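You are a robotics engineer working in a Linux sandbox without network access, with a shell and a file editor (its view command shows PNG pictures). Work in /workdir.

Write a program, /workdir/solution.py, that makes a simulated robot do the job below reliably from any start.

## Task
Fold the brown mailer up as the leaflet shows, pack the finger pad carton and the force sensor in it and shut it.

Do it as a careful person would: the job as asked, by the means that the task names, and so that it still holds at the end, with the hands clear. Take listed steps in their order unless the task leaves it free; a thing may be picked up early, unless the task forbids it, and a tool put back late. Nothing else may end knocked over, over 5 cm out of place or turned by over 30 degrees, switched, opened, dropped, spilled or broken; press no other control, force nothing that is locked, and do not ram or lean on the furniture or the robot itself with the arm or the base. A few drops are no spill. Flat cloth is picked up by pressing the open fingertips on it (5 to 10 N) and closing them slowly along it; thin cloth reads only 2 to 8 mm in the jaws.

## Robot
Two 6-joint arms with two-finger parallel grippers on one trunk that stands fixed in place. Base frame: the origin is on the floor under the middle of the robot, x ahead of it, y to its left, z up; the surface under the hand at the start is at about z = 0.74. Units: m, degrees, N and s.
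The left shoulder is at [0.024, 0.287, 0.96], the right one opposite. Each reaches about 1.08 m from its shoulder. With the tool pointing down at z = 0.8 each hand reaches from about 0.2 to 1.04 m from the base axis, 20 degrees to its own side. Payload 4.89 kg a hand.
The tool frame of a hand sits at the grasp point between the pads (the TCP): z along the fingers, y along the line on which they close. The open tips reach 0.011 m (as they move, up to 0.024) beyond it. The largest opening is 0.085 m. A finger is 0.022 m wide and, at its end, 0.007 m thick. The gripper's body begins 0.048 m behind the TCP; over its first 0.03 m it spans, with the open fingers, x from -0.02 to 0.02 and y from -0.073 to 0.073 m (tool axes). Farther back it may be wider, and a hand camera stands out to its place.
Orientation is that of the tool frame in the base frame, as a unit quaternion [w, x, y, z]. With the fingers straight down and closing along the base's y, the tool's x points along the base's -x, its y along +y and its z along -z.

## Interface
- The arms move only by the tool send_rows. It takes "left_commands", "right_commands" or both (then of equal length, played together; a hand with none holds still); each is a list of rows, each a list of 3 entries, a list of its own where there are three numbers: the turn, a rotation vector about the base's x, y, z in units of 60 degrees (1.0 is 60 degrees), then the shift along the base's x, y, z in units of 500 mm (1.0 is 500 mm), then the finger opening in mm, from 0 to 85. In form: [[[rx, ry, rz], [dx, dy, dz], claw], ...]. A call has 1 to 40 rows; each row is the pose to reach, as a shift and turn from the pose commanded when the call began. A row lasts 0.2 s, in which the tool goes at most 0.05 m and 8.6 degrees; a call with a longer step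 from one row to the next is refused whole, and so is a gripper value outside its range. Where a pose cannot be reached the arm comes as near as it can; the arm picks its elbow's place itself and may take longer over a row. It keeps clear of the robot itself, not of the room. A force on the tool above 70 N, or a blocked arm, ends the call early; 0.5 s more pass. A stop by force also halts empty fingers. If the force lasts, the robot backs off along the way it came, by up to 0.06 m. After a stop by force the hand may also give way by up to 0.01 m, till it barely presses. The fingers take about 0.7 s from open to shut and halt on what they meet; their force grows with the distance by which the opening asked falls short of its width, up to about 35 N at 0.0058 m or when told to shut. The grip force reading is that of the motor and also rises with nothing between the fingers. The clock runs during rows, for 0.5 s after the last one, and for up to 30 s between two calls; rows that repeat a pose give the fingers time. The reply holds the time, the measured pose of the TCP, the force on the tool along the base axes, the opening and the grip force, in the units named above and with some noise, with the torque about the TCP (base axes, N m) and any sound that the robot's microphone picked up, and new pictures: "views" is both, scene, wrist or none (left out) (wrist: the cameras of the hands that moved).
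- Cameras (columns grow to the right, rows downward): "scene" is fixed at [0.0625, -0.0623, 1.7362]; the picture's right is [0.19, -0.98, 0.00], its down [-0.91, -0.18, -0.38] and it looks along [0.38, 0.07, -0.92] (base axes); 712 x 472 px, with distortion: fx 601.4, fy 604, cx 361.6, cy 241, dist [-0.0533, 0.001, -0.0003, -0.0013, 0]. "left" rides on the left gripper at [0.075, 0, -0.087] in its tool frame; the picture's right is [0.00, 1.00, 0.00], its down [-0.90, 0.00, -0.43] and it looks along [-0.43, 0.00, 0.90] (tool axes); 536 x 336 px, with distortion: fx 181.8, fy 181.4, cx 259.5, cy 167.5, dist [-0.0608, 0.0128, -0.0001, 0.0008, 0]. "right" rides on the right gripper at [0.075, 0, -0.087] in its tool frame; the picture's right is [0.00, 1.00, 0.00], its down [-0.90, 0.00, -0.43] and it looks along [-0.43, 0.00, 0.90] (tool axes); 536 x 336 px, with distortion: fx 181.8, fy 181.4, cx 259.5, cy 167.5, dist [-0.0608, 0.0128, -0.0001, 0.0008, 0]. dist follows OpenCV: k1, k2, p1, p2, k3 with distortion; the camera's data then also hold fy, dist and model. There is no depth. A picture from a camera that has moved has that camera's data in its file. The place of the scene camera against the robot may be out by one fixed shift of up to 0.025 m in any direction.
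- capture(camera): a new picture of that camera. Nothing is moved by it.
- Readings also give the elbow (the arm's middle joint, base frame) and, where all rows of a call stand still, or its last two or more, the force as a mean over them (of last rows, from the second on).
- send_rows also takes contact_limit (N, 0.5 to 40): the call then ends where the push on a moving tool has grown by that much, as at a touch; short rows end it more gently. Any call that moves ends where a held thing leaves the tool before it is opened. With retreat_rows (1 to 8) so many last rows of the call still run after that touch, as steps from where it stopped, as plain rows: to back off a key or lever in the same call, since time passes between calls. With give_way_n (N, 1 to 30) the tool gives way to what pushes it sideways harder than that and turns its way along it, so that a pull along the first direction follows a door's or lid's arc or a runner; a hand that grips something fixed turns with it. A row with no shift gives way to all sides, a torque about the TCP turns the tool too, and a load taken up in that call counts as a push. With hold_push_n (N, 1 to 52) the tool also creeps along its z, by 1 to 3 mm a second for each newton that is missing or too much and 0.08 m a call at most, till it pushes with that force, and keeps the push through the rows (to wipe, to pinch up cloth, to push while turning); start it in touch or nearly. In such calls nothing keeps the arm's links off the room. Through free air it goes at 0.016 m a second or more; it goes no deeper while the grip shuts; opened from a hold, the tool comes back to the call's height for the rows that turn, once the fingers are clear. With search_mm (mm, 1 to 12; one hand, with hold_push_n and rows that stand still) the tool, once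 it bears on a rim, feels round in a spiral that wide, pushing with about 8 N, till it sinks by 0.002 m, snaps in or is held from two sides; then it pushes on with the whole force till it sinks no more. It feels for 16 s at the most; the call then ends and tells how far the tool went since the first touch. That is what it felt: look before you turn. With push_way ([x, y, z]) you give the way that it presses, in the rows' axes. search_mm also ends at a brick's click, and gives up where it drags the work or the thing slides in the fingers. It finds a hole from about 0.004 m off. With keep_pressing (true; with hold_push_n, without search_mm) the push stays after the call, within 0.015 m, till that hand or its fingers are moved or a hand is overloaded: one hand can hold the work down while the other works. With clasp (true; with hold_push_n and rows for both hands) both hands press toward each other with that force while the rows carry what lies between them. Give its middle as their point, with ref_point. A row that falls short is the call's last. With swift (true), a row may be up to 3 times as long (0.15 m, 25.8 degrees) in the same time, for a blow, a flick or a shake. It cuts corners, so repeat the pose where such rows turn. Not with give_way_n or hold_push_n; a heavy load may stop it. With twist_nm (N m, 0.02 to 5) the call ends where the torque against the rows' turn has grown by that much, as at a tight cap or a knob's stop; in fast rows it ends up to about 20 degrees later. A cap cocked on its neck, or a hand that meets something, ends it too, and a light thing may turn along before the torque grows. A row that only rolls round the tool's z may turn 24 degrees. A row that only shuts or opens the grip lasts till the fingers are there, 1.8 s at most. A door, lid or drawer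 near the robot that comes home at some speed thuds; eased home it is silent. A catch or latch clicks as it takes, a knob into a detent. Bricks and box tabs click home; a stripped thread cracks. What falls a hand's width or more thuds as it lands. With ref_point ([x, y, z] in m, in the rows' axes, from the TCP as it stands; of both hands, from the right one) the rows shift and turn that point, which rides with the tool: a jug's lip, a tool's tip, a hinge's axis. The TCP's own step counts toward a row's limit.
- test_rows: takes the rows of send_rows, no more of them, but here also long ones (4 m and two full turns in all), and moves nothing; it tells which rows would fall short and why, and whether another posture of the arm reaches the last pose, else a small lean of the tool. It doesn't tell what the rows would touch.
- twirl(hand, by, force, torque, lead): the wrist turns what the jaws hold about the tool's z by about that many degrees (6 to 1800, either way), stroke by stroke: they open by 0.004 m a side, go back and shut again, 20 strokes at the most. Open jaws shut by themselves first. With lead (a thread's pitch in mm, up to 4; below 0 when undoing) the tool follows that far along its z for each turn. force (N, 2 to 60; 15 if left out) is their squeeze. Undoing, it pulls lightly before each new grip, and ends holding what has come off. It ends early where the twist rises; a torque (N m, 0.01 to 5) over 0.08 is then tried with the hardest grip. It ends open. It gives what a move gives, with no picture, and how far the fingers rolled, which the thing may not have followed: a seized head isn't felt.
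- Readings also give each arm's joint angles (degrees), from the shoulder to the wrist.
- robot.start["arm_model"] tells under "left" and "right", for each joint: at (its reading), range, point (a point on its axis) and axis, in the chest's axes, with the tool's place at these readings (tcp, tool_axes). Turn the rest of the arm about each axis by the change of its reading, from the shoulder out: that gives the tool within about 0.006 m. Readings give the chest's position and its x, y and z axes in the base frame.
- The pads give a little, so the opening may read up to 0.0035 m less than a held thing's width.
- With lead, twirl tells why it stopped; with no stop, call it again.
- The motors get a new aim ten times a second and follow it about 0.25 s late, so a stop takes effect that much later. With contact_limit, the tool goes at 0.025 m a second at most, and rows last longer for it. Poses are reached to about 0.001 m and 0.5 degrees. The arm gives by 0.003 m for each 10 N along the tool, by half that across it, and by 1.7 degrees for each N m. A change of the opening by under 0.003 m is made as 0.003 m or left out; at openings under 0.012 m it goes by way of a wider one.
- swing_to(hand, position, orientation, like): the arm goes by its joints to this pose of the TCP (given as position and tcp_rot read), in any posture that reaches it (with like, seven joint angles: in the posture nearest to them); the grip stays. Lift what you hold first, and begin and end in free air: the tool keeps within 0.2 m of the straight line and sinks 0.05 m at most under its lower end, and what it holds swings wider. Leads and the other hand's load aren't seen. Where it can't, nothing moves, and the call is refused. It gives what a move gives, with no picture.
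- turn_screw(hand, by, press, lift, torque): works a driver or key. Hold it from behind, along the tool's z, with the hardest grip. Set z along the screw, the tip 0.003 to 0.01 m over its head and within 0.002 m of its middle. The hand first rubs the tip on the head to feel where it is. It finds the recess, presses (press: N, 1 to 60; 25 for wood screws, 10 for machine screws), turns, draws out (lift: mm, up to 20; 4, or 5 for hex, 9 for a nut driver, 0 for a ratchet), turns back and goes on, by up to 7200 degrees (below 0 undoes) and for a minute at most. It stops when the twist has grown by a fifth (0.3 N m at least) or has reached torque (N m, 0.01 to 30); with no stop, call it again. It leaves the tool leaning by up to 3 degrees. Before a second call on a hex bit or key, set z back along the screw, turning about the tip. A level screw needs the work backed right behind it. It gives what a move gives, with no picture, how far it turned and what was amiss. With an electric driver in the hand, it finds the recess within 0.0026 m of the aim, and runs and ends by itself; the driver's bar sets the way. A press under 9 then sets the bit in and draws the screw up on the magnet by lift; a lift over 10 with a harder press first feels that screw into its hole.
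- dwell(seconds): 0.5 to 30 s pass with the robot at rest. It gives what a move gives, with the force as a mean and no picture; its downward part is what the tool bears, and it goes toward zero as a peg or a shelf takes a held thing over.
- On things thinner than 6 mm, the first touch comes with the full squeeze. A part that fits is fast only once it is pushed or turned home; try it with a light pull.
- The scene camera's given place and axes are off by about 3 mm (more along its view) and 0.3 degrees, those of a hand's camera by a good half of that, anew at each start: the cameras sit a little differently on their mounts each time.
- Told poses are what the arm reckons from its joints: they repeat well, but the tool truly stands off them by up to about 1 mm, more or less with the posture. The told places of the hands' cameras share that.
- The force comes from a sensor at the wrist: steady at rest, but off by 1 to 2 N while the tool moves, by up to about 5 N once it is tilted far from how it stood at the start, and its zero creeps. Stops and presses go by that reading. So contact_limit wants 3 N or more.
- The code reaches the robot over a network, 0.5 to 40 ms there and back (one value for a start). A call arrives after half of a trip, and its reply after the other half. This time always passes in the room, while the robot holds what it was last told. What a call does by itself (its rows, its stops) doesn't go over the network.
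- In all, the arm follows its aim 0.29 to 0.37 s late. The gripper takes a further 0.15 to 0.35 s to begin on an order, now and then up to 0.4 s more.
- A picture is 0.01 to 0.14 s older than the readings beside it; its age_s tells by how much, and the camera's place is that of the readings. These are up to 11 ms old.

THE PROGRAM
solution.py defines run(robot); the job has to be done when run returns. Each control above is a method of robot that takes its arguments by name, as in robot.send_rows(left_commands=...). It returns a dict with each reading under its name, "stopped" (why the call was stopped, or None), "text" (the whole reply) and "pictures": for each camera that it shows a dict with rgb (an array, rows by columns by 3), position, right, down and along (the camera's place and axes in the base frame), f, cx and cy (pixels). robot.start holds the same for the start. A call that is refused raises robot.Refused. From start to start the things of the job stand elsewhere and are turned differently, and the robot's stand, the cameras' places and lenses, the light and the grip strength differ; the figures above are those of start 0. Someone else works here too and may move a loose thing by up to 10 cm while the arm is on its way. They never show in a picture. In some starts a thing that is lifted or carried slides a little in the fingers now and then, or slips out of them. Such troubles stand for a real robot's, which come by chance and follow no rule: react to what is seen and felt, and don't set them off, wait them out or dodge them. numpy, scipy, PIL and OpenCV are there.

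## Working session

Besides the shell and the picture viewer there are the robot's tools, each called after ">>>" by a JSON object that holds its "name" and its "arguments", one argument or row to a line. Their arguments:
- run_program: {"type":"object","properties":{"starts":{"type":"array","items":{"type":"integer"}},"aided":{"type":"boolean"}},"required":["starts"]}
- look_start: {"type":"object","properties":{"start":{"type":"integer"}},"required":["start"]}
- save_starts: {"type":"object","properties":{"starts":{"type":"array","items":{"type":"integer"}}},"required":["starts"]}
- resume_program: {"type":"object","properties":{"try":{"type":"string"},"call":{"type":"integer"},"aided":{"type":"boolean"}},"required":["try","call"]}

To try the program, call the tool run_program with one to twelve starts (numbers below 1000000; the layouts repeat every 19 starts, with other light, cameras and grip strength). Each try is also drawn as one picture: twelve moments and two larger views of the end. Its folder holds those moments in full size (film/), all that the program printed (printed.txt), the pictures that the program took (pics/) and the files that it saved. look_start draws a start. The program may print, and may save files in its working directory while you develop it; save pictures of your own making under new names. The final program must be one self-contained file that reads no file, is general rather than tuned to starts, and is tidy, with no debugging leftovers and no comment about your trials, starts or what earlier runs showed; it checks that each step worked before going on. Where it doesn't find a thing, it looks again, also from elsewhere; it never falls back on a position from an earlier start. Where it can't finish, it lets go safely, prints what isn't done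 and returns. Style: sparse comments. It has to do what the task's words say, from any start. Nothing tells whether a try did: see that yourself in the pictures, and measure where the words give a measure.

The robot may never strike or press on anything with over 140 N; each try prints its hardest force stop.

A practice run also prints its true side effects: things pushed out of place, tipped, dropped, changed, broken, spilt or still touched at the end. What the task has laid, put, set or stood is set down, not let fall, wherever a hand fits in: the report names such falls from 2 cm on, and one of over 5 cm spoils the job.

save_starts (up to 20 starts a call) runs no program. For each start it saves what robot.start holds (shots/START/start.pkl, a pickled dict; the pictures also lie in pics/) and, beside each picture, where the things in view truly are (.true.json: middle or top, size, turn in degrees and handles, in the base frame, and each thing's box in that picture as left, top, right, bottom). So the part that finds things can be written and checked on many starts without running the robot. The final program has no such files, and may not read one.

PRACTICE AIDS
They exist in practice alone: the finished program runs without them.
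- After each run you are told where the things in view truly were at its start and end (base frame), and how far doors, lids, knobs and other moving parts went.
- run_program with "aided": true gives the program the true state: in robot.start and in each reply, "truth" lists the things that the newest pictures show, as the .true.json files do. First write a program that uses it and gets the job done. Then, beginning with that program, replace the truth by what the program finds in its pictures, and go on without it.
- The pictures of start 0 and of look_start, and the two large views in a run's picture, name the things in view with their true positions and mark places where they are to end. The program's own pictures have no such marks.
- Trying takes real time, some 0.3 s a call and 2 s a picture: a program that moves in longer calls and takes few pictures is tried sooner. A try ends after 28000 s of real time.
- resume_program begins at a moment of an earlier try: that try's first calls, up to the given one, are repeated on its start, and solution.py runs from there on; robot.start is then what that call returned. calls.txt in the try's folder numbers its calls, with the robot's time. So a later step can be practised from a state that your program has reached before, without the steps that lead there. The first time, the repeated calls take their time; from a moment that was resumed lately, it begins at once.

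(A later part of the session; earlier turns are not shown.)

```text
truly, parts that move: brown mailer left inner wall turns from 90 (shut) to 0 (open) degrees: -0 at the start, -4.2 to 4.7 on the way, 0.7 at the end; brown mailer right inner wall turns from 90 (shut) to 0 (open) degrees: -0 at the start, -0 to 108.2 on the way, 86 at the end; brown mailer left wall top turns from 90 (shut) to 0 (open) degrees: -0 at the start, -3.5 to 5.4 on the way, 0.3 at the end; brown mailer right wall top turns from 90 (shut) to 0 (open) degrees: -0 at the start, -1.4 to 98.5 on the way, 93.4 at the end; brown mailer right back ear turns from 90 (shut) to 0 (open) degrees: 0 at the start, -4.7 to 147.4 on the way, 89.4 at the end; brown mailer right lid wing turns from 90 (shut) to 0 (open) degrees: 0 at the start, 0 to 1.2 on the way, 0.7 at the end; brown mailer right outer wall turns from 90 (shut) to 0 (open) degrees: -0 at the start, -0.5 to 90.4 on the way, 89.6 at the end; brown mailer left outer wall turns from 90 (shut) to 0 (open) degrees: -0 at the start, -3.5 to 13.2 on the way, 8.1 at the end
Gave up: the left outer wall stands at 9 degrees. Not done: roll the left side wall, pack the force sensor, pack the finger pad carton, fold the tuck flap, fold the left wing, fold the right wing, shut the lid.

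start 103: the program ran to its end; ended at 720 s after 365 calls; force stops 0; side effects: none; picture: runs/060_start103/film.png
truly, at the start (base frame, m): brown mailer middle [0.497, -0.137, 0.741], turned -19.0 degrees; finger pad carton middle [0.406, -0.34, 0.749], turned -156.0 degrees; brown mailer inside top [0.498, -0.134, 0.743], turned -19.0 degrees; force sensor middle [0.467, 0.164, 0.749], turned 25.0 degrees; brown mailer tuck flap middle [0.572, 0.077, 0.741], turned to -0.0 degrees (shut 90.0, open 0.0); brown mailer lid middle [0.548, 0.009, 0.741], turned to -0.0 degrees (shut 90.0, open 0.0); brown mailer right lid wing middle [0.646, -0.027, 0.741], turned to 0.0 degrees (shut 90.0, open 0.0); brown mailer left lid wing middle [0.448, 0.042, 0.741], turned to 0.0 degrees (shut 90.0, open 0.0); brown mailer back wall middle [0.523, -0.064, 0.741], turned to -0.0 degrees (shut 90.0, open 0.0); brown mailer right back ear middle [0.626, -0.101, 0.741], turned to 0.0 degrees (shut 90.0, open 0.0); brown mailer left back ear middle [0.418, -0.029, 0.741], turned to 0.0 degrees (shut 90.0, open 0.0); brown mailer right front ear middle [0.576, -0.246, 0.741], turned to -0.0 degrees (shut 90.0, open 0.0); brown mailer front wall middle [0.472, -0.211, 0.741], turned to 0.0 degrees (shut 90.0, open 0.0); brown mailer right outer wall middle [0.615, -0.178, 0.741], turned to -0.0 degrees (shut 90.0, open 0.0); brown mailer left outer wall middle [0.379, -0.096, 0.741], turned to -0.0 degrees (shut 90.0, open 0.0); brown mailer right wall top middle [0.648, -0.19, 0.741], turned to -0.0 degrees (shut 90.0, open 0.0)
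truly, at the end (base frame, m): brown mailer right wall top middle [0.411, -0.092, 0.804], turned to 93.5 degrees (shut 90.0, open 0.0); brown mailer left wall top middle [0.414, 0.088, 0.804], turned to 93.9 degrees (shut 90.0, open 0.0); brown mailer right outer wall middle [0.411, -0.096, 0.773], turned to 89.6 degrees (shut 90.0, open 0.0); brown mailer left outer wall middle [0.414, 0.091, 0.773], turned to 89.6 degrees (shut 90.0, open 0.0); brown mailer right lid wing middle [0.414, -0.084, 0.78], turned to 90.8 degrees (shut 90.0, open 0.0); brown mailer right inner wall middle [0.411, -0.088, 0.773], turned to 85.8 degrees (shut 90.0, open 0.0); brown mailer left lid wing middle [0.416, 0.08, 0.78], turned to 90.0 degrees (shut 90.0, open 0.0); brown mailer left inner wall middle [0.414, 0.084, 0.773], turned to 85.5 degrees (shut 90.0, open 0.0); brown mailer lid middle [0.413, -0.002, 0.802], turned to 91.5 degrees (shut 90.0, open 0.0); brown mailer tuck flap middle [0.369, -0.002, 0.772], turned to 88.1 degrees (shut 90.0, open 0.0); brown mailer front wall middle [0.366, -0.001, 0.773], turned to 89.2 degrees (shut 90.0, open 0.0); brown mailer back wall middle [0.458, -0.003, 0.773], turned to 91.2 degrees (shut 90.0, open 0.0)
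truly, parts that move: brown mailer tuck flap turns from 90 (shut) to 0 (open) degrees: -0 at the start, -0 to 107.4 on the way, 88.1 at the end; brown mailer lid turns from 90 (shut) to 0 (open) degrees: -0 at the start, -0.8 to 91.5 on the way, 91.5 at the end; brown mailer right lid wing turns from 90 (shut) to 0 (open) degrees: 0 at the start, 0 to 156.1 on the way, 90.8 at the end; brown mailer left lid wing turns from 90 (shut) to 0 (open) degrees: 0 at the start, -0.2 to 154.9 on the way, 90 at the end; brown mailer back wall turns from 90 (shut) to 0 (open) degrees: -0 at the start, -1 to 137.7 on the way, 91.2 at the end; brown mailer right back ear turns from 90 (shut) to 0 (open) degrees: 0 at the start, -4.4 to 147.2 on the way, 89.4 at the end; brown mailer left back ear turns from 90 (shut) to 0 (open) degrees: 0 at the start, -1.1 to 146.4 on the way, 89.4 at the end; brown mailer right front ear turns from 90 (shut) to 0 (open) degrees: -0 at the start, -6.6 to 158.7 on the way, 89.4 at the end
The mailer is folded, packed and shut.

start 104: the program ran to its end; ended at 658 s after 326 calls; force stops 0; side effects: none; picture: runs/060_start104/film.png
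truly, at the start (base frame, m): brown mailer middle [0.481, -0.079, 0.741], turned -78.0 degrees; finger pad carton middle [0.653, -0.235, 0.749], turned -155.0 degrees; brown mailer inside top [0.485, -0.078, 0.743], turned -78.0 degrees; force sensor middle [0.59, 0.216, 0.749], turned -120.0 degrees; brown mailer left back ear middle [0.532, 0.045, 0.741], turned to 0.0 degrees (shut 90.0, open 0.0); brown mailer left lid wing middle [0.609, 0.057, 0.741], turned to 0.0 degrees (shut 90.0, open 0.0); brown mailer left inner wall middle [0.44, 0.11, 0.741], turned to -0.0 degrees (shut 90.0, open 0.0); brown mailer left wall top middle [0.447, 0.077, 0.741], turned to -0.0 degrees (shut 90.0, open 0.0); brown mailer left outer wall middle [0.454, 0.043, 0.741], turned to -0.0 degrees (shut 90.0, open 0.0); brown mailer right inner wall middle [0.523, -0.268, 0.741], turned to -0.0 degrees (shut 90.0, open 0.0); brown mailer right wall top middle [0.516, -0.235, 0.741], turned to -0.0 degrees (shut 90.0, open 0.0); brown mailer right outer wall middle [0.509, -0.201, 0.741], turned to -0.0 degrees (shut 90.0, open 0.0); brown mailer right back ear middle [0.58, -0.17, 0.741], turned to 0.0 degrees (shut 90.0, open 0.0); brown mailer back wall middle [0.558, -0.062, 0.741], turned to -0.0 degrees (shut 90.0, open 0.0); brown mailer lid middle [0.632, -0.045, 0.741], turned to -0.0 degrees (shut 90.0, open 0.0); brown mailer left front ear middle [0.383, 0.012, 0.741], turned to -0.0 degrees (shut 90.0, open 0.0)
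truly, at the end (base frame, m): brown mailer right wall top middle [0.423, -0.095, 0.804], turned to 93.1 degrees (shut 90.0, open 0.0); brown mailer left wall top middle [0.422, 0.086, 0.804], turned to 94.3 degrees (shut 90.0, open 0.0); brown mailer right outer wall middle [0.423, -0.098, 0.773], turned to 89.6 degrees (shut 90.0, open 0.0); brown mailer left outer wall middle [0.422, 0.089, 0.773], turned to 89.6 degrees (shut 90.0, open 0.0); brown mailer right lid wing middle [0.425, -0.087, 0.78], turned to 90.3 degrees (shut 90.0, open 0.0); brown mailer left lid wing middle [0.424, 0.077, 0.78], turned to 89.8 degrees (shut 90.0, open 0.0); brown mailer right inner wall middle [0.423, -0.091, 0.773], turned to 86.2 degrees (shut 90.0, open 0.0); brown mailer left inner wall middle [0.422, 0.082, 0.773], turned to 85.0 degrees (shut 90.0, open 0.0); brown mailer lid middle [0.423, -0.005, 0.802], turned to 91.5 degrees (shut 90.0, open 0.0); brown mailer front wall middle [0.376, -0.005, 0.773], turned to 89.2 degrees (shut 90.0, open 0.0); brown mailer back wall middle [0.468, -0.005, 0.773], turned to 91.2 degrees (shut 90.0, open 0.0)
truly, parts that move: brown mailer left back ear turns from 90 (shut) to 0 (open) degrees: 0 at the start, -4.4 to 143.5 on the way, 89.4 at the end; brown mailer left lid wing turns from 90 (shut) to 0 (open) degrees: 0 at the start, 0 to 159.4 on the way, 89.8 at the end; brown mailer left inner wall turns from 90 (shut) to 0 (open) degrees: -0 at the start, -3.2 to 110.4 on the way, 85 at the end; brown mailer left wall top turns from 90 (shut) to 0 (open) degrees: -0 at the start, -2.3 to 94.4 on the way, 94.3 at the end; brown mailer left outer wall turns from 90 (shut) to 0 (open) degrees: -0 at the start, -3.8 to 90.4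 on the way, 89.6 at the end; brown mailer right inner wall turns from 90 (shut) to 0 (open) degrees: -0 at the start, -0 to 109.7 on the way, 86.2 at the end; brown mailer right wall top turns from 90 (shut) to 0 (open) degrees: -0 at the start, -1.4 to 94.5 on the way, 93.1 at the end; brown mailer right outer wall turns from 90 (shut) to 0 (open) degrees: -0 at the start, -0.6 to 90.4 on the way, 89.6 at the end
The mailer is folded, packed and shut.

start 105: the program ran to its end; ended at 663 s after 332 calls; force stops 0; side effects: none; picture: runs/060_start105/film.png
truly, at the start (base frame, m): brown mailer middle [0.461, 0.027, 0.741], turned -125.0 degrees; finger pad carton middle [0.597, -0.273, 0.749], turned -7.0 degrees; brown mailer inside top [0.464, 0.025, 0.743], turned -125.0 degrees; force sensor middle [0.329, 0.274, 0.749], turned 161.0 degrees; brown mailer right lid wing middle [0.528, -0.147, 0.741], turned to 0.0 degrees (shut 90.0, open 0.0); brown mailer right back ear middle [0.461, -0.107, 0.741], turned to 0.0 degrees (shut 90.0, open 0.0); brown mailer lid middle [0.588, -0.061, 0.741], turned to -0.0 degrees (shut 90.0, open 0.0); brown mailer tuck flap middle [0.648, -0.102, 0.741], turned to -0.0 degrees (shut 90.0, open 0.0); brown mailer back wall middle [0.525, -0.018, 0.741], turned to -0.0 degrees (shut 90.0, open 0.0); brown mailer right outer wall middle [0.39, -0.076, 0.741], turned to -0.0 degrees (shut 90.0, open 0.0); brown mailer right wall top middle [0.37, -0.105, 0.741], turned to -0.0 degrees (shut 90.0, open 0.0); brown mailer right inner wall middle [0.351, -0.133, 0.741], turned to -0.0 degrees (shut 90.0, open 0.0); brown mailer left lid wing middle [0.647, 0.026, 0.741], turned to 0.0 degrees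 (shut 90.0, open 0.0); leaflet middle [0.826, -0.077, 0.873], turned -101.0 degrees; brown mailer left back ear middle [0.586, 0.074, 0.741], turned to 0.0 degrees (shut 90.0, open 0.0); brown mailer right front ear middle [0.336, -0.021, 0.741], turned to -0.0 degrees (shut 90.0, open 0.0)
truly, at the end (base frame, m): brown mailer right wall top middle [0.423, -0.091, 0.804], turned to 93.5 degrees (shut 90.0, open 0.0); brown mailer left wall top middle [0.423, 0.089, 0.804], turned to 94.2 degrees (shut 90.0, open 0.0); brown mailer right outer wall middle [0.423, -0.095, 0.773], turned to 89.6 degrees (shut 90.0, open 0.0); brown mailer left outer wall middle [0.423, 0.093, 0.773], turned to 89.6 degrees (shut 90.0, open 0.0); brown mailer right lid wing middle [0.425, -0.083, 0.78], turned to 90.4 degrees (shut 90.0, open 0.0); brown mailer right inner wall middle [0.423, -0.087, 0.773], turned to 85.8 degrees (shut 90.0, open 0.0); brown mailer left lid wing middle [0.425, 0.081, 0.78], turned to 91.0 degrees (shut 90.0, open 0.0); brown mailer left inner wall middle [0.423, 0.085, 0.773], turned to 85.1 degrees (shut 90.0, open 0.0); brown mailer lid middle [0.423, -0.001, 0.802], turned to 91.5 degrees (shut 90.0, open 0.0); brown mailer front wall middle [0.376, -0.001, 0.773], turned to 89.2 degrees (shut 90.0, open 0.0); brown mailer back wall middle [0.469, -0.001, 0.773], turned to 91.2 degrees (shut 90.0, open 0.0)
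truly, parts that move: brown mailer right lid wing turns from 90 (shut) to 0 (open) degrees: 0 at the start, 0 to 156.4 on the way, 90.4 at the end; brown mailer right back ear turns from 90 (shut) to 0 (open) degrees: 0 at the start, -4.2 to 146.8 on the way, 89.4 at the end; brown mailer lid turns from 90 (shut) to 0 (open) degrees: -0 at the start, -1.5 to 91.5 on the way, 91.5 at the end; brown mailer tuck flap turns from 90 (shut) to 0 (open) degrees: -0 at the start, -0 to 115.9 on the way, 88.1 at the end; brown mailer back wall turns from 90 (shut) to 0 (open) degrees: -0 at the start, -1 to 91.2 on the way, 91.2 at the end; brown mailer right outer wall turns from 90 (shut) to 0 (open) degrees: -0 at the start, -0.8 to 90.4 on the way, 89.6 at the end; brown mailer right wall top turns from 90 (shut) to 0 (open) degrees: -0 at the start, -1.4 to 94.1 on the way, 93.5 at the end; brown mailer right inner wall turns from 90 (shut) to 0 (open) degrees: -0 at the start, -0 to 110.9 on the way, 85.8 at the end
The mailer is folded, packed and shut.

start 106: the program ran to its end; ended at 751 s after 390 calls; force stops 0; side effects: none; picture: runs/060_start106/film.png
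truly, at the start (base frame, m): brown mailer middle [0.531, -0.106, 0.741], turned -11.0 degrees; finger pad carton middle [0.483, -0.358, 0.749], turned -108.0 degrees; brown mailer inside top [0.532, -0.102, 0.743], turned -11.0 degrees; force sensor middle [0.519, 0.28, 0.749], turned -84.0 degrees; brown mailer tuck flap middle [0.574, 0.117, 0.741], turned to -0.0 degrees (shut 90.0, open 0.0); brown mailer right front ear middle [0.624, -0.202, 0.741], turned to -0.0 degrees (shut 90.0, open 0.0); brown mailer front wall middle [0.516, -0.182, 0.741], turned to 0.0 degrees (shut 90.0, open 0.0); brown mailer lid middle [0.56, 0.046, 0.741], turned to -0.0 degrees (shut 90.0, open 0.0); brown mailer left lid wing middle [0.457, 0.065, 0.741], turned to 0.0 degrees (shut 90.0, open 0.0); brown mailer right outer wall middle [0.654, -0.129, 0.741], turned to -0.0 degrees (shut 90.0, open 0.0); brown mailer right wall top middle [0.688, -0.136, 0.741], turned to -0.0 degrees (shut 90.0, open 0.0); brown mailer right lid wing middle [0.663, 0.025, 0.741], turned to 0.0 degrees (shut 90.0, open 0.0); brown mailer back wall middle [0.546, -0.029, 0.741], turned to -0.0 degrees (shut 90.0, open 0.0); brown mailer right inner wall middle [0.721, -0.142, 0.741], turned to -0.0 degrees (shut 90.0, open 0.0); brown mailer left back ear middle [0.437, -0.01, 0.741], turned to 0.0 degrees (shut 90.0, open 0.0); brown mailer left front ear middle [0.408, -0.16, 0.741], turned to -0.0 degrees (shut 90.0, open 0.0)
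truly, at the end (base frame, m): brown mailer left wall top middle [0.407, 0.085, 0.804], turned to 94.2 degrees (shut 90.0, open 0.0); brown mailer right wall top middle [0.404, -0.095, 0.804], turned to 93.5 degrees (shut 90.0, open 0.0); brown mailer left outer wall middle [0.407, 0.089, 0.773], turned to 89.6 degrees (shut 90.0, open 0.0); brown mailer right outer wall middle [0.404, -0.098, 0.773], turned to 89.6 degrees (shut 90.0, open 0.0); brown mailer left lid wing middle [0.409, 0.076, 0.78], turned to 93.8 degrees (shut 90.0, open 0.0); brown mailer left inner wall middle [0.407, 0.082, 0.773], turned to 85.2 degrees (shut 90.0, open 0.0); brown mailer right lid wing middle [0.406, -0.086, 0.78], turned to 92.3 degrees (shut 90.0, open 0.0); brown mailer right inner wall middle [0.404, -0.091, 0.773], turned to 85.8 degrees (shut 90.0, open 0.0); brown mailer lid middle [0.406, -0.005, 0.802], turned to 91.5 degrees (shut 90.0, open 0.0); brown mailer front wall middle [0.359, -0.004, 0.773], turned to 89.2 degrees (shut 90.0, open 0.0); brown mailer back wall middle [0.451, -0.005, 0.773], turned to 91.2 degrees (shut 90.0, open 0.0)
truly, parts that move: brown mailer tuck flap turns from 90 (shut) to 0 (open) degrees: -0 at the start, -0 to 105.9 on the way, 88.1 at the end; brown mailer right front ear turns from 90 (shut) to 0 (open) degrees: -0 at the start, -6.6 to 156.9 on the way, 89.4 at the end; brown mailer front wall turns from 90 (shut) to 0 (open) degrees: 0 at the start, 0 to 139.4 on the way, 89.2 at the end; brown mailer lid turns from 90 (shut) to 0 (open) degrees: -0 at the start, -1.1 to 91.5 on the way, 91.5 at the end; brown mailer left lid wing turns from 90 (shut) to 0 (open) degrees: 0 at the start, 0 to 160.9 on the way, 93.8 at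 the end; brown mailer right outer wall turns from 90 (shut) to 0 (open) degrees: -0 at the start, -0.5 to 90.4 on the way, 89.6 at the end; brown mailer right wall top turns from 90 (shut) to 0 (open) degrees: -0 at the start, -1.4 to 94.2 on the way, 93.5 at the end; brown mailer right lid wing turns from 90 (shut) to 0 (open) degrees: 0 at the start, 0 to 157.2 on the way, 92.3 at the end
The mailer is folded, packed and shut.

start 107: the program ran to its end; ended at 667 s after 330 calls; force stops 0; side effects: none; picture: runs/060_start107/film.png
truly, at the start (base frame, m): brown mailer middle [0.544, -0.073, 0.741], turned -63.0 degrees; finger pad carton middle [0.476, -0.302, 0.749], turned -92.0 degrees; brown mailer inside top [0.548, -0.071, 0.743], turned -63.0 degrees; force sensor middle [0.63, 0.203, 0.749], turned 157.0 degrees; brown mailer left back ear middle [0.562, 0.06, 0.741], turned to 0.0 degrees (shut 90.0, open 0.0); brown mailer left inner wall middle [0.456, 0.1, 0.741], turned to -0.0 degrees (shut 90.0, open 0.0); brown mailer left wall top middle [0.471, 0.069, 0.741], turned to -0.0 degrees (shut 90.0, open 0.0); brown mailer left lid wing middle [0.633, 0.091, 0.741], turned to 0.0 degrees (shut 90.0, open 0.0); brown mailer left outer wall middle [0.487, 0.038, 0.741], turned to -0.0 degrees (shut 90.0, open 0.0); brown mailer left front ear middle [0.426, -0.01, 0.741], turned to -0.0 degrees (shut 90.0, open 0.0); brown mailer back wall middle [0.614, -0.037, 0.741], turned to -0.0 degrees (shut 90.0, open 0.0); brown mailer lid middle [0.682, -0.002, 0.741], turned to -0.0 degrees (shut 90.0, open 0.0); brown mailer right inner wall middle [0.633, -0.245, 0.741], turned to -0.0 degrees (shut 90.0, open 0.0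); brown mailer tuck flap middle [0.746, 0.031, 0.741], turned to -0.0 degrees (shut 90.0, open 0.0); brown mailer right wall top middle [0.617, -0.215, 0.741], turned to -0.0 degrees (shut 90.0, open 0.0); brown mailer front wall middle [0.475, -0.108, 0.741], turned to 0.0 degrees (shut 90.0, open 0.0)
truly, at the end (base frame, m): brown mailer right wall top middle [0.471, -0.1, 0.804], turned to 93.1 degrees (shut 90.0, open 0.0); brown mailer left wall top middle [0.478, 0.081, 0.804], turned to 94.0 degrees (shut 90.0, open 0.0); brown mailer right outer wall middle [0.471, -0.103, 0.773], turned to 89.6 degrees (shut 90.0, open 0.0); brown mailer left outer wall middle [0.479, 0.084, 0.773], turned to 89.6 degrees (shut 90.0, open 0.0); brown mailer right lid wing middle [0.474, -0.091, 0.78], turned to 90.5 degrees (shut 90.0, open 0.0); brown mailer right inner wall middle [0.472, -0.096, 0.773], turned to 86.2 degrees (shut 90.0, open 0.0); brown mailer left lid wing middle [0.48, 0.072, 0.78], turned to 91.4 degrees (shut 90.0, open 0.0); brown mailer left inner wall middle [0.478, 0.077, 0.773], turned to 85.3 degrees (shut 90.0, open 0.0); brown mailer lid middle [0.475, -0.01, 0.802], turned to 91.5 degrees (shut 90.0, open 0.0); brown mailer tuck flap middle [0.431, -0.008, 0.772], turned to 88.1 degrees (shut 90.0, open 0.0); brown mailer front wall middle [0.428, -0.008, 0.773], turned to 89.2 degrees (shut 90.0, open 0.0); brown mailer back wall middle [0.521, -0.011, 0.773], turned to 91.2 degrees (shut 90.0, open 0.0)
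truly, parts that move: brown mailer left back ear turns from 90 (shut) to 0 (open) degrees: 0 at the start, -1.1 to 145.7 on the way, 89.4 at the end; brown mailer left inner wall turns from 90 (shut) to 0 (open) degrees: -0 at the start, -3 to 109.2 on the way, 85.3 at the end; brown mailer left wall top turns from 90 (shut) to 0 (open) degrees: -0 at the start, -2.6 to 98.3 on the way, 94 at the end; brown mailer left lid wing turns from 90 (shut) to 0 (open) degrees: 0 at the start, 0 to 156.6 on the way, 91.4 at the end; brown mailer left outer wall turns from 90 (shut) to 0 (open) degrees: -0 at the start, -2.7 to 90.4 on the way, 89.6 at the end; brown mailer left front ear turns from 90 (shut) to 0 (open) degrees: -0 at the start, -5.8 to 154.3 on the way, 89.4 at the end; brown mailer back wall turns from 90 (shut) to 0 (open) degrees: -0 at the start, -0.9 to 137.7 on the way, 91.2 at the end; brown mailer lid turns from 90 (shut) to 0 (open) degrees: -0 at the start, -1.5 to 91.5 on the way, 91.5 at the end
The mailer is folded, packed and shut.

start 108: the program ran to its end; ended at 710 s after 343 calls; force stops 0; side effects: none; picture: runs/060_start108/film.png
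truly, at the start (base frame, m): brown mailer middle [0.534, -0.009, 0.741], turned 118.0 degrees; finger pad carton middle [0.42, -0.347, 0.749], turned -6.0 degrees; brown mailer inside top [0.53, -0.011, 0.743], turned 118.0 degrees; force sensor middle [0.428, 0.228, 0.749], turned -7.0 degrees; brown mailer right front ear middle [0.548, 0.124, 0.741], turned to -0.0 degrees (shut 90.0, open 0.0); brown mailer front wall middle [0.602, 0.028, 0.741], turned to 0.0 degrees (shut 90.0, open 0.0); brown mailer right outer wall middle [0.474, 0.101, 0.741], turned to -0.0 degrees (shut 90.0, open 0.0); brown mailer left lid wing middle [0.448, -0.174, 0.741], turned to 0.0 degrees (shut 90.0, open 0.0); brown mailer right wall top middle [0.458, 0.131, 0.741], turned to -0.0 degrees (shut 90.0, open 0.0); brown mailer left back ear middle [0.519, -0.142, 0.741], turned to 0.0 degrees (shut 90.0, open 0.0); brown mailer left inner wall middle [0.626, -0.18, 0.741], turned to -0.0 degrees (shut 90.0, open 0.0); brown mailer right inner wall middle [0.441, 0.161, 0.741], turned to -0.0 degrees (shut 90.0, open 0.0); brown mailer left wall top middle [0.609, -0.15, 0.741], turned to -0.0 degrees (shut 90.0, open 0.0); brown mailer left outer wall middle [0.593, -0.119, 0.741], turned to -0.0 degrees (shut 90.0, open 0.0); brown mailer left front ear middle [0.653, -0.07, 0.741], turned to -0.0 degrees (shut 90.0, open 0.0); leaflet middle [0.884, -0.031, 0.873], turned -80.0 degrees
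truly, at the end (base frame, m): brown mailer left wall top middle [0.439, 0.082, 0.804], turned to 94.3 degrees (shut 90.0, open 0.0); brown mailer right wall top middle [0.425, -0.098, 0.804], turned to 92.9 degrees (shut 90.0, open 0.0); brown mailer left outer wall middle [0.439, 0.085, 0.773], turned to 89.6 degrees (shut 90.0, open 0.0); brown mailer right outer wall middle [0.425, -0.101, 0.773], turned to 89.6 degrees (shut 90.0, open 0.0); brown mailer right lid wing middle [0.428, -0.09, 0.78], turned to 90.6 degrees (shut 90.0, open 0.0); brown mailer left lid wing middle [0.44, 0.073, 0.78], turned to 91.3 degrees (shut 90.0, open 0.0); brown mailer right inner wall middle [0.426, -0.094, 0.774], turned to 86.5 degrees (shut 90.0, open 0.0); brown mailer left inner wall middle [0.438, 0.078, 0.773], turned to 85.0 degrees (shut 90.0, open 0.0); brown mailer lid middle [0.432, -0.008, 0.802], turned to 91.5 degrees (shut 90.0, open 0.0); brown mailer front wall middle [0.385, -0.005, 0.773], turned to 89.2 degrees (shut 90.0, open 0.0); brown mailer back wall middle [0.478, -0.011, 0.773], turned to 91.2 degrees (shut 90.0, open 0.0)
truly, parts that move: brown mailer right front ear turns from 90 (shut) to 0 (open) degrees: -0 at the start, -5.8 to 160 on the way, 89.4 at the end; brown mailer front wall turns from 90 (shut) to 0 (open) degrees: 0 at the start, 0 to 138.9 on the way, 89.2 at the end; brown mailer right outer wall turns from 90 (shut) to 0 (open) degrees: -0 at the start, -0.6 to 90.5 on the way, 89.6 at the end; brown mailer left lid wing turns from 90 (shut) to 0 (open) degrees: 0 at the start, -0.1 to 156.9 on the way, 91.3 at the end; brown mailer right wall top turns from 90 (shut) to 0 (open) degrees: -0 at the start, -1.4 to 94.1 on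 the way, 92.9 at the end; brown mailer left back ear turns from 90 (shut) to 0 (open) degrees: 0 at the start, -4.4 to 146.6 on the way, 89.4 at the end; brown mailer left inner wall turns from 90 (shut) to 0 (open) degrees: -0 at the start, -5.4 to 102.7 on the way, 85 at the end; brown mailer right inner wall turns from 90 (shut) to 0 (open) degrees: -0 at the start, -0 to 110 on the way, 86.5 at the end
The mailer is folded, packed and shut.

start 109: the program ran to its end; ended at 691 s after 339 calls; force stops 0; side effects: none; picture: runs/060_start109/film.png
truly, at the start (base frame, m): brown mailer middle [0.385, -0.097, 0.741], turned -98.0 degrees; finger pad carton middle [0.488, -0.315, 0.749], turned -12.0 degrees; brown mailer inside top [0.389, -0.097, 0.743], turned -98.0 degrees; force sensor middle [0.512, 0.138, 0.749], turned -30.0 degrees; brown mailer left lid wing middle [0.552, -0.014, 0.741], turned to 0.0 degrees (shut 90.0, open 0.0); brown mailer left back ear middle [0.476, 0.002, 0.741], turned to 0.0 degrees (shut 90.0, open 0.0); brown mailer left inner wall middle [0.411, 0.095, 0.741], turned to -0.0 degrees (shut 90.0, open 0.0); brown mailer left wall top middle [0.407, 0.062, 0.741], turned to -0.0 degrees (shut 90.0, open 0.0); brown mailer left outer wall middle [0.402, 0.027, 0.741], turned to -0.0 degrees (shut 90.0, open 0.0); brown mailer lid middle [0.538, -0.117, 0.741], turned to -0.0 degrees (shut 90.0, open 0.0); brown mailer back wall middle [0.463, -0.107, 0.741], turned to -0.0 degrees (shut 90.0, open 0.0); brown mailer left front ear middle [0.324, 0.023, 0.741], turned to -0.0 degrees (shut 90.0, open 0.0); leaflet middle [0.79, -0.082, 0.873], turned -96.0 degrees; brown mailer right lid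 wing middle [0.523, -0.221, 0.741], turned to 0.0 degrees (shut 90.0, open 0.0); brown mailer tuck flap middle [0.61, -0.127, 0.741], turned to -0.0 degrees (shut 90.0, open 0.0); masking tape middle [0.798, -0.61, 0.752], turned -70.0 degrees
truly, at the end (base frame, m): brown mailer middle [0.411, -0.004, 0.741], turned -90.0 degrees; brown mailer right wall top middle [0.411, -0.095, 0.804], turned to 93.0 degrees (shut 90.0, open 0.0); brown mailer left wall top middle [0.411, 0.086, 0.804], turned to 93.7 degrees (shut 90.0, open 0.0); brown mailer right outer wall middle [0.411, -0.098, 0.773], turned to 89.6 degrees (shut 90.0, open 0.0); brown mailer left outer wall middle [0.411, 0.089, 0.773], turned to 89.6 degrees (shut 90.0, open 0.0); brown mailer right lid wing middle [0.413, -0.086, 0.78], turned to 91.5 degrees (shut 90.0, open 0.0); brown mailer right inner wall middle [0.411, -0.091, 0.773], turned to 86.4 degrees (shut 90.0, open 0.0); brown mailer left lid wing middle [0.413, 0.077, 0.78], turned to 91.5 degrees (shut 90.0, open 0.0); brown mailer left inner wall middle [0.411, 0.082, 0.773], turned to 85.7 degrees (shut 90.0, open 0.0); brown mailer lid middle [0.412, -0.004, 0.802], turned to 91.5 degrees (shut 90.0, open 0.0); brown mailer tuck flap middle [0.367, -0.004, 0.772], turned to 88.1 degrees (shut 90.0, open 0.0); brown mailer front wall middle [0.364, -0.004, 0.773], turned to 89.2 degrees (shut 90.0, open 0.0); brown mailer back wall middle [0.457, -0.004, 0.773], turned to 91.2 degrees (shut 90.0, open 0.0); leaflet middle [0.79, -0.082, 0.873], turned -96.0 degrees
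truly, parts that move: brown mailer left lid wing turns from 90 (shut) to 0 (open) degrees: 0 at the start, -0.2 to 156.7 on the way, 91.5 at the end; brown mailer left back ear turns from 90 (shut) to 0 (open) degrees: 0 at the start, -1.1 to 145.9 on the way, 89.4 at the end; brown mailer left inner wall turns from 90 (shut) to 0 (open) degrees: -0 at the start, -4.6 to 110.9 on the way, 85.7 at the end; brown mailer left wall top turns from 90 (shut) to 0 (open) degrees: -0 at the start, -4.2 to 94 on the way, 93.7 at the end; brown mailer left outer wall turns from 90 (shut) to 0 (open) degrees: -0 at the start, -3.4 to 90.4 on the way, 89.6 at the end; brown mailer lid turns from 90 (shut) to 0 (open) degrees: -0 at the start, -0.7 to 91.5 on the way, 91.5 at the end; brown mailer back wall turns from 90 (shut) to 0 (open) degrees: -0 at the start, -0.9 to 137.7 on the way, 91.2 at the end; brown mailer left front ear turns from 90 (shut) to 0 (open) degrees: -0 at the start, -6.2 to 156.3 on the way, 89.4 at the end
The mailer is folded, packed and shut.

start 110: the program ran to its end; ended at 702 s after 341 calls; force stops 0; side effects: none; picture: runs/060_start110/film.png
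truly, at the start (base frame, m): brown mailer middle [0.517, 0.167, 0.741], turned -112.0 degrees; finger pad carton middle [0.588, -0.102, 0.749], turned -30.0 degrees; brown mailer inside top [0.52, 0.166, 0.743], turned -112.0 degrees; force sensor middle [0.558, 0.434, 0.749], turned -85.0 degrees; brown mailer right lid wing middle [0.621, 0.013, 0.741], turned to 0.0 degrees (shut 90.0, open 0.0); brown mailer right back ear middle [0.547, 0.036, 0.741], turned to 0.0 degrees (shut 90.0, open 0.0); brown mailer right inner wall middle [0.445, -0.013, 0.741], turned to -0.0 degrees (shut 90.0, open 0.0); brown mailer right wall top middle [0.458, 0.019, 0.741], turned to -0.0 degrees (shut 90.0, open 0.0); brown mailer right outer wall middle [0.47, 0.051, 0.741], turned to -0.0 degrees (shut 90.0, open 0.0); brown mailer lid middle [0.66, 0.11, 0.741], turned to -0.0 degrees (shut 90.0, open 0.0); brown mailer tuck flap middle [0.728, 0.083, 0.741], turned to -0.0 degrees (shut 90.0, open 0.0); brown mailer back wall middle [0.589, 0.138, 0.741], turned to -0.0 degrees (shut 90.0, open 0.0); brown mailer left inner wall middle [0.588, 0.347, 0.741], turned to -0.0 degrees (shut 90.0, open 0.0); brown mailer left wall top middle [0.576, 0.316, 0.741], turned to -0.0 degrees (shut 90.0, open 0.0); brown mailer left front ear middle [0.487, 0.298, 0.741], turned to -0.0 degrees (shut 90.0, open 0.0); brown mailer left outer wall middle [0.563, 0.283, 0.741], turned to -0.0 degrees (shut 90.0, open 0.0)
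truly, at the end (base frame, m): brown mailer right wall top middle [0.417, -0.091, 0.804], turned to 93.5 degrees (shut 90.0, open 0.0); brown mailer left wall top middle [0.415, 0.089, 0.804], turned to 93.0 degrees (shut 90.0, open 0.0); brown mailer right outer wall middle [0.417, -0.094, 0.773], turned to 89.6 degrees (shut 90.0, open 0.0); brown mailer left outer wall middle [0.415, 0.093, 0.773], turned to 89.6 degrees (shut 90.0, open 0.0); brown mailer right lid wing middle [0.419, -0.082, 0.78], turned to 91.4 degrees (shut 90.0, open 0.0); brown mailer left lid wing middle [0.417, 0.081, 0.78], turned to 90.6 degrees (shut 90.0, open 0.0); brown mailer right inner wall middle [0.417, -0.087, 0.773], turned to 85.8 degrees (shut 90.0, open 0.0); brown mailer left inner wall middle [0.415, 0.086, 0.773], turned to 86.3 degrees (shut 90.0, open 0.0); brown mailer lid middle [0.416, -0.001, 0.802], turned to 91.5 degrees (shut 90.0, open 0.0); brown mailer front wall middle [0.369, -0.001, 0.773], turned to 89.2 degrees (shut 90.0, open 0.0); brown mailer back wall middle [0.462, 0.0, 0.773], turned to 91.2 degrees (shut 90.0, open 0.0)
truly, parts that move: brown mailer right lid wing turns from 90 (shut) to 0 (open) degrees: 0 at the start, 0 to 156.3 on the way, 91.4 at the end; brown mailer right back ear turns from 90 (shut) to 0 (open) degrees: 0 at the start, -4.5 to 146.5 on the way, 89.4 at the end; brown mailer right inner wall turns from 90 (shut) to 0 (open) degrees: -0 at the start, -0 to 110.5 on the way, 85.8 at the end; brown mailer right wall top turns from 90 (shut) to 0 (open) degrees: -0 at the start, -1.3 to 94.1 on the way, 93.5 at the end; brown mailer right outer wall turns from 90 (shut) to 0 (open) degrees: -0 at the start, -0.6 to 90.4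 on the way, 89.6 at the end; brown mailer lid turns from 90 (shut) to 0 (open) degrees: -0 at the start, -0.8 to 91.5 on the way, 91.5 at the end; brown mailer tuck flap turns from 90 (shut) to 0 (open) degrees: -0 at the start, -0 to 107 on the way, 88.1 at the end; brown mailer back wall turns from 90 (shut) to 0 (open) degrees: -0 at the start, -1 to 137.8 on the way, 91.2 at the end
The mailer is folded, packed and shut.

start 111: the program ran to its end; ended at 691 s after 339 calls; force stops 0; side effects: none; picture: runs/060_start111/film.png
truly, at the start (base frame, m): brown mailer middle [0.418, -0.077, 0.741], turned -128.0 degrees; finger pad carton middle [0.437, -0.371, 0.749], turned -172.0 degrees; brown mailer inside top [0.422, -0.08, 0.743], turned -128.0 degrees; force sensor middle [0.524, 0.235, 0.749], turned 82.0 degrees; leaflet middle [0.795, -0.009, 0.873], turned -87.0 degrees; brown mailer left inner wall middle [0.537, 0.076, 0.741], turned to -0.0 degrees (shut 90.0, open 0.0); brown mailer left wall top middle [0.516, 0.049, 0.741], turned to -0.0 degrees (shut 90.0, open 0.0); brown mailer left outer wall middle [0.495, 0.022, 0.741], turned to -0.0 degrees (shut 90.0, open 0.0); brown mailer left back ear middle [0.546, -0.037, 0.741], turned to 0.0 degrees (shut 90.0, open 0.0); brown mailer right lid wing middle [0.476, -0.254, 0.741], turned to 0.0 degrees (shut 90.0, open 0.0); brown mailer left lid wing middle [0.604, -0.088, 0.741], turned to 0.0 degrees (shut 90.0, open 0.0); brown mailer left front ear middle [0.425, 0.056, 0.741], turned to -0.0 degrees (shut 90.0, open 0.0); brown mailer tuck flap middle [0.598, -0.216, 0.741], turned to -0.0 degrees (shut 90.0, open 0.0); brown mailer right back ear middle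 [0.412, -0.211, 0.741], turned to 0.0 degrees (shut 90.0, open 0.0); brown mailer lid middle [0.541, -0.172, 0.741], turned to -0.0 degrees (shut 90.0, open 0.0); brown mailer back wall middle [0.48, -0.125, 0.741], turned to -0.0 degrees (shut 90.0, open 0.0)
truly, at the end (base frame, m): brown mailer middle [0.421, -0.006, 0.741], turned -93.0 degrees; brown mailer right wall top middle [0.416, -0.096, 0.804], turned to 93.2 degrees (shut 90.0, open 0.0); brown mailer left wall top middle [0.427, 0.084, 0.804], turned to 94.1 degrees (shut 90.0, open 0.0); brown mailer right outer wall middle [0.416, -0.099, 0.773], turned to 89.6 degrees (shut 90.0, open 0.0); brown mailer left outer wall middle [0.427, 0.087, 0.773], turned to 89.6 degrees (shut 90.0, open 0.0); brown mailer right lid wing middle [0.418, -0.088, 0.78], turned to 91.1 degrees (shut 90.0, open 0.0); brown mailer right inner wall middle [0.416, -0.092, 0.773], turned to 86.1 degrees (shut 90.0, open 0.0); brown mailer left lid wing middle [0.428, 0.075, 0.78], turned to 91.7 degrees (shut 90.0, open 0.0); brown mailer left inner wall middle [0.427, 0.08, 0.773], turned to 85.2 degrees (shut 90.0, open 0.0); brown mailer lid middle [0.422, -0.006, 0.802], turned to 91.5 degrees (shut 90.0, open 0.0); brown mailer back wall middle [0.467, -0.009, 0.773], turned to 91.2 degrees (shut 90.0, open 0.0); brown mailer tuck flap middle [0.377, -0.003, 0.772], turned to 88.1 degrees (shut 90.0, open 0.0); brown mailer front wall middle [0.374, -0.003, 0.773], turned to 89.2 degrees (shut 90.0, open 0.0)
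truly, parts that move: brown mailer left inner wall turns from 90 (shut) to 0 (open) degrees: -0 at the start, -5.1 to 110.5 on the way, 85.2 at the end; brown mailer left wall top turns from 90 (shut) to 0 (open) degrees: -0 at the start, -4.6 to 97.8 on the way, 94.1 at the end; brown mailer left outer wall turns from 90 (shut) to 0 (open) degrees: -0 at the start, -3.1 to 90.4 on the way, 89.6 at the end; brown mailer left back ear turns from 90 (shut) to 0 (open) degrees: 0 at the start, -4.3 to 147 on the way, 89.4 at the end; brown mailer right lid wing turns from 90 (shut) to 0 (open) degrees: 0 at the start, 0 to 157.5 on the way, 91.1 at the end; brown mailer left lid wing turns from 90 (shut) to 0 (open) degrees: 0 at the start, 0 to 156.9 on the way, 91.7 at the end; brown mailer left front ear turns from 90 (shut) to 0 (open) degrees: -0 at the start, -5.3 to 156.3 on the way, 89.4 at the end; brown mailer tuck flap turns from 90 (shut) to 0 (open) degrees: -0 at the start, -0 to 109.5 on the way, 88.1 at the end
The mailer is folded, packed and shut.
```

```bash
cd /workdir; ls runs/060_start102 runs/060_start102/film; head -3 runs/060_start102/calls.txt | cut -c1-200; awk '{print $1, $2, $4}' runs/060_start102/calls.txt | sed -n '175,290p' | awk '{printf "%s:%s%s ", $1, substr($3,1,1), (NR%10==0? "("$2")":"")}'
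```

```text
runs/060_start102:
calls.txt
film
film.png
pics
printed.txt
solution.py

runs/060_start102/film:
00_0s.png
01_37s.png
02_74s.png
03_138s.png
04_215s.png
05_301s.png
06_410s.png
07_469s.png
08_531s.png
09_622s.png
10_705s.png
11_764s.png
1 0.1 s capture
2 0.2 s capture
3 0.2 s capture
175:c 176:c 177:c 178:s 179:s 180:s 181:s 182:c 183:c 184:c(387.6) 185:s 186:s 187:s 188:s 189:s 190:s 191:s 192:s 193:s 194:s(413.9) 195:s 196:s 197:s 198:s 199:s 200:s 201:s 202:s 203:s 204:s(428.1) 205:s 206:s 207:s 208:s 209:s 210:s 211:s 212:s 213:s 214:s(446.0) 215:s 216:s 217:s 218:c 219:c 220:c 221:s 222:c 223:c 224:c(457.1) 225:s 226:s 227:s 228:s 229:s 230:s 231:c 232:c 233:c 234:s(471.9) 235:s 236:c 237:c 238:c 239:s 240:s 241:s 242:s 243:s 244:s(492.1) 245:s 246:s 247:s 248:s 249:s 250:s 251:s 252:s 253:s 254:s(506.0) 255:s 256:s 257:s 258:s 259:s 260:s 261:s 262:s 263:s 264:s(527.7) 265:s 266:c 267:c 268:c 269:s 270:c 271:c 272:c 273:s 274:s(538.0) 275:s 276:s 277:s 278:s 279:s 280:s 281:s 282:s 283:s 284:s(558.4) 285:s 286:s 287:s 288:s 289:s 290:s 
```

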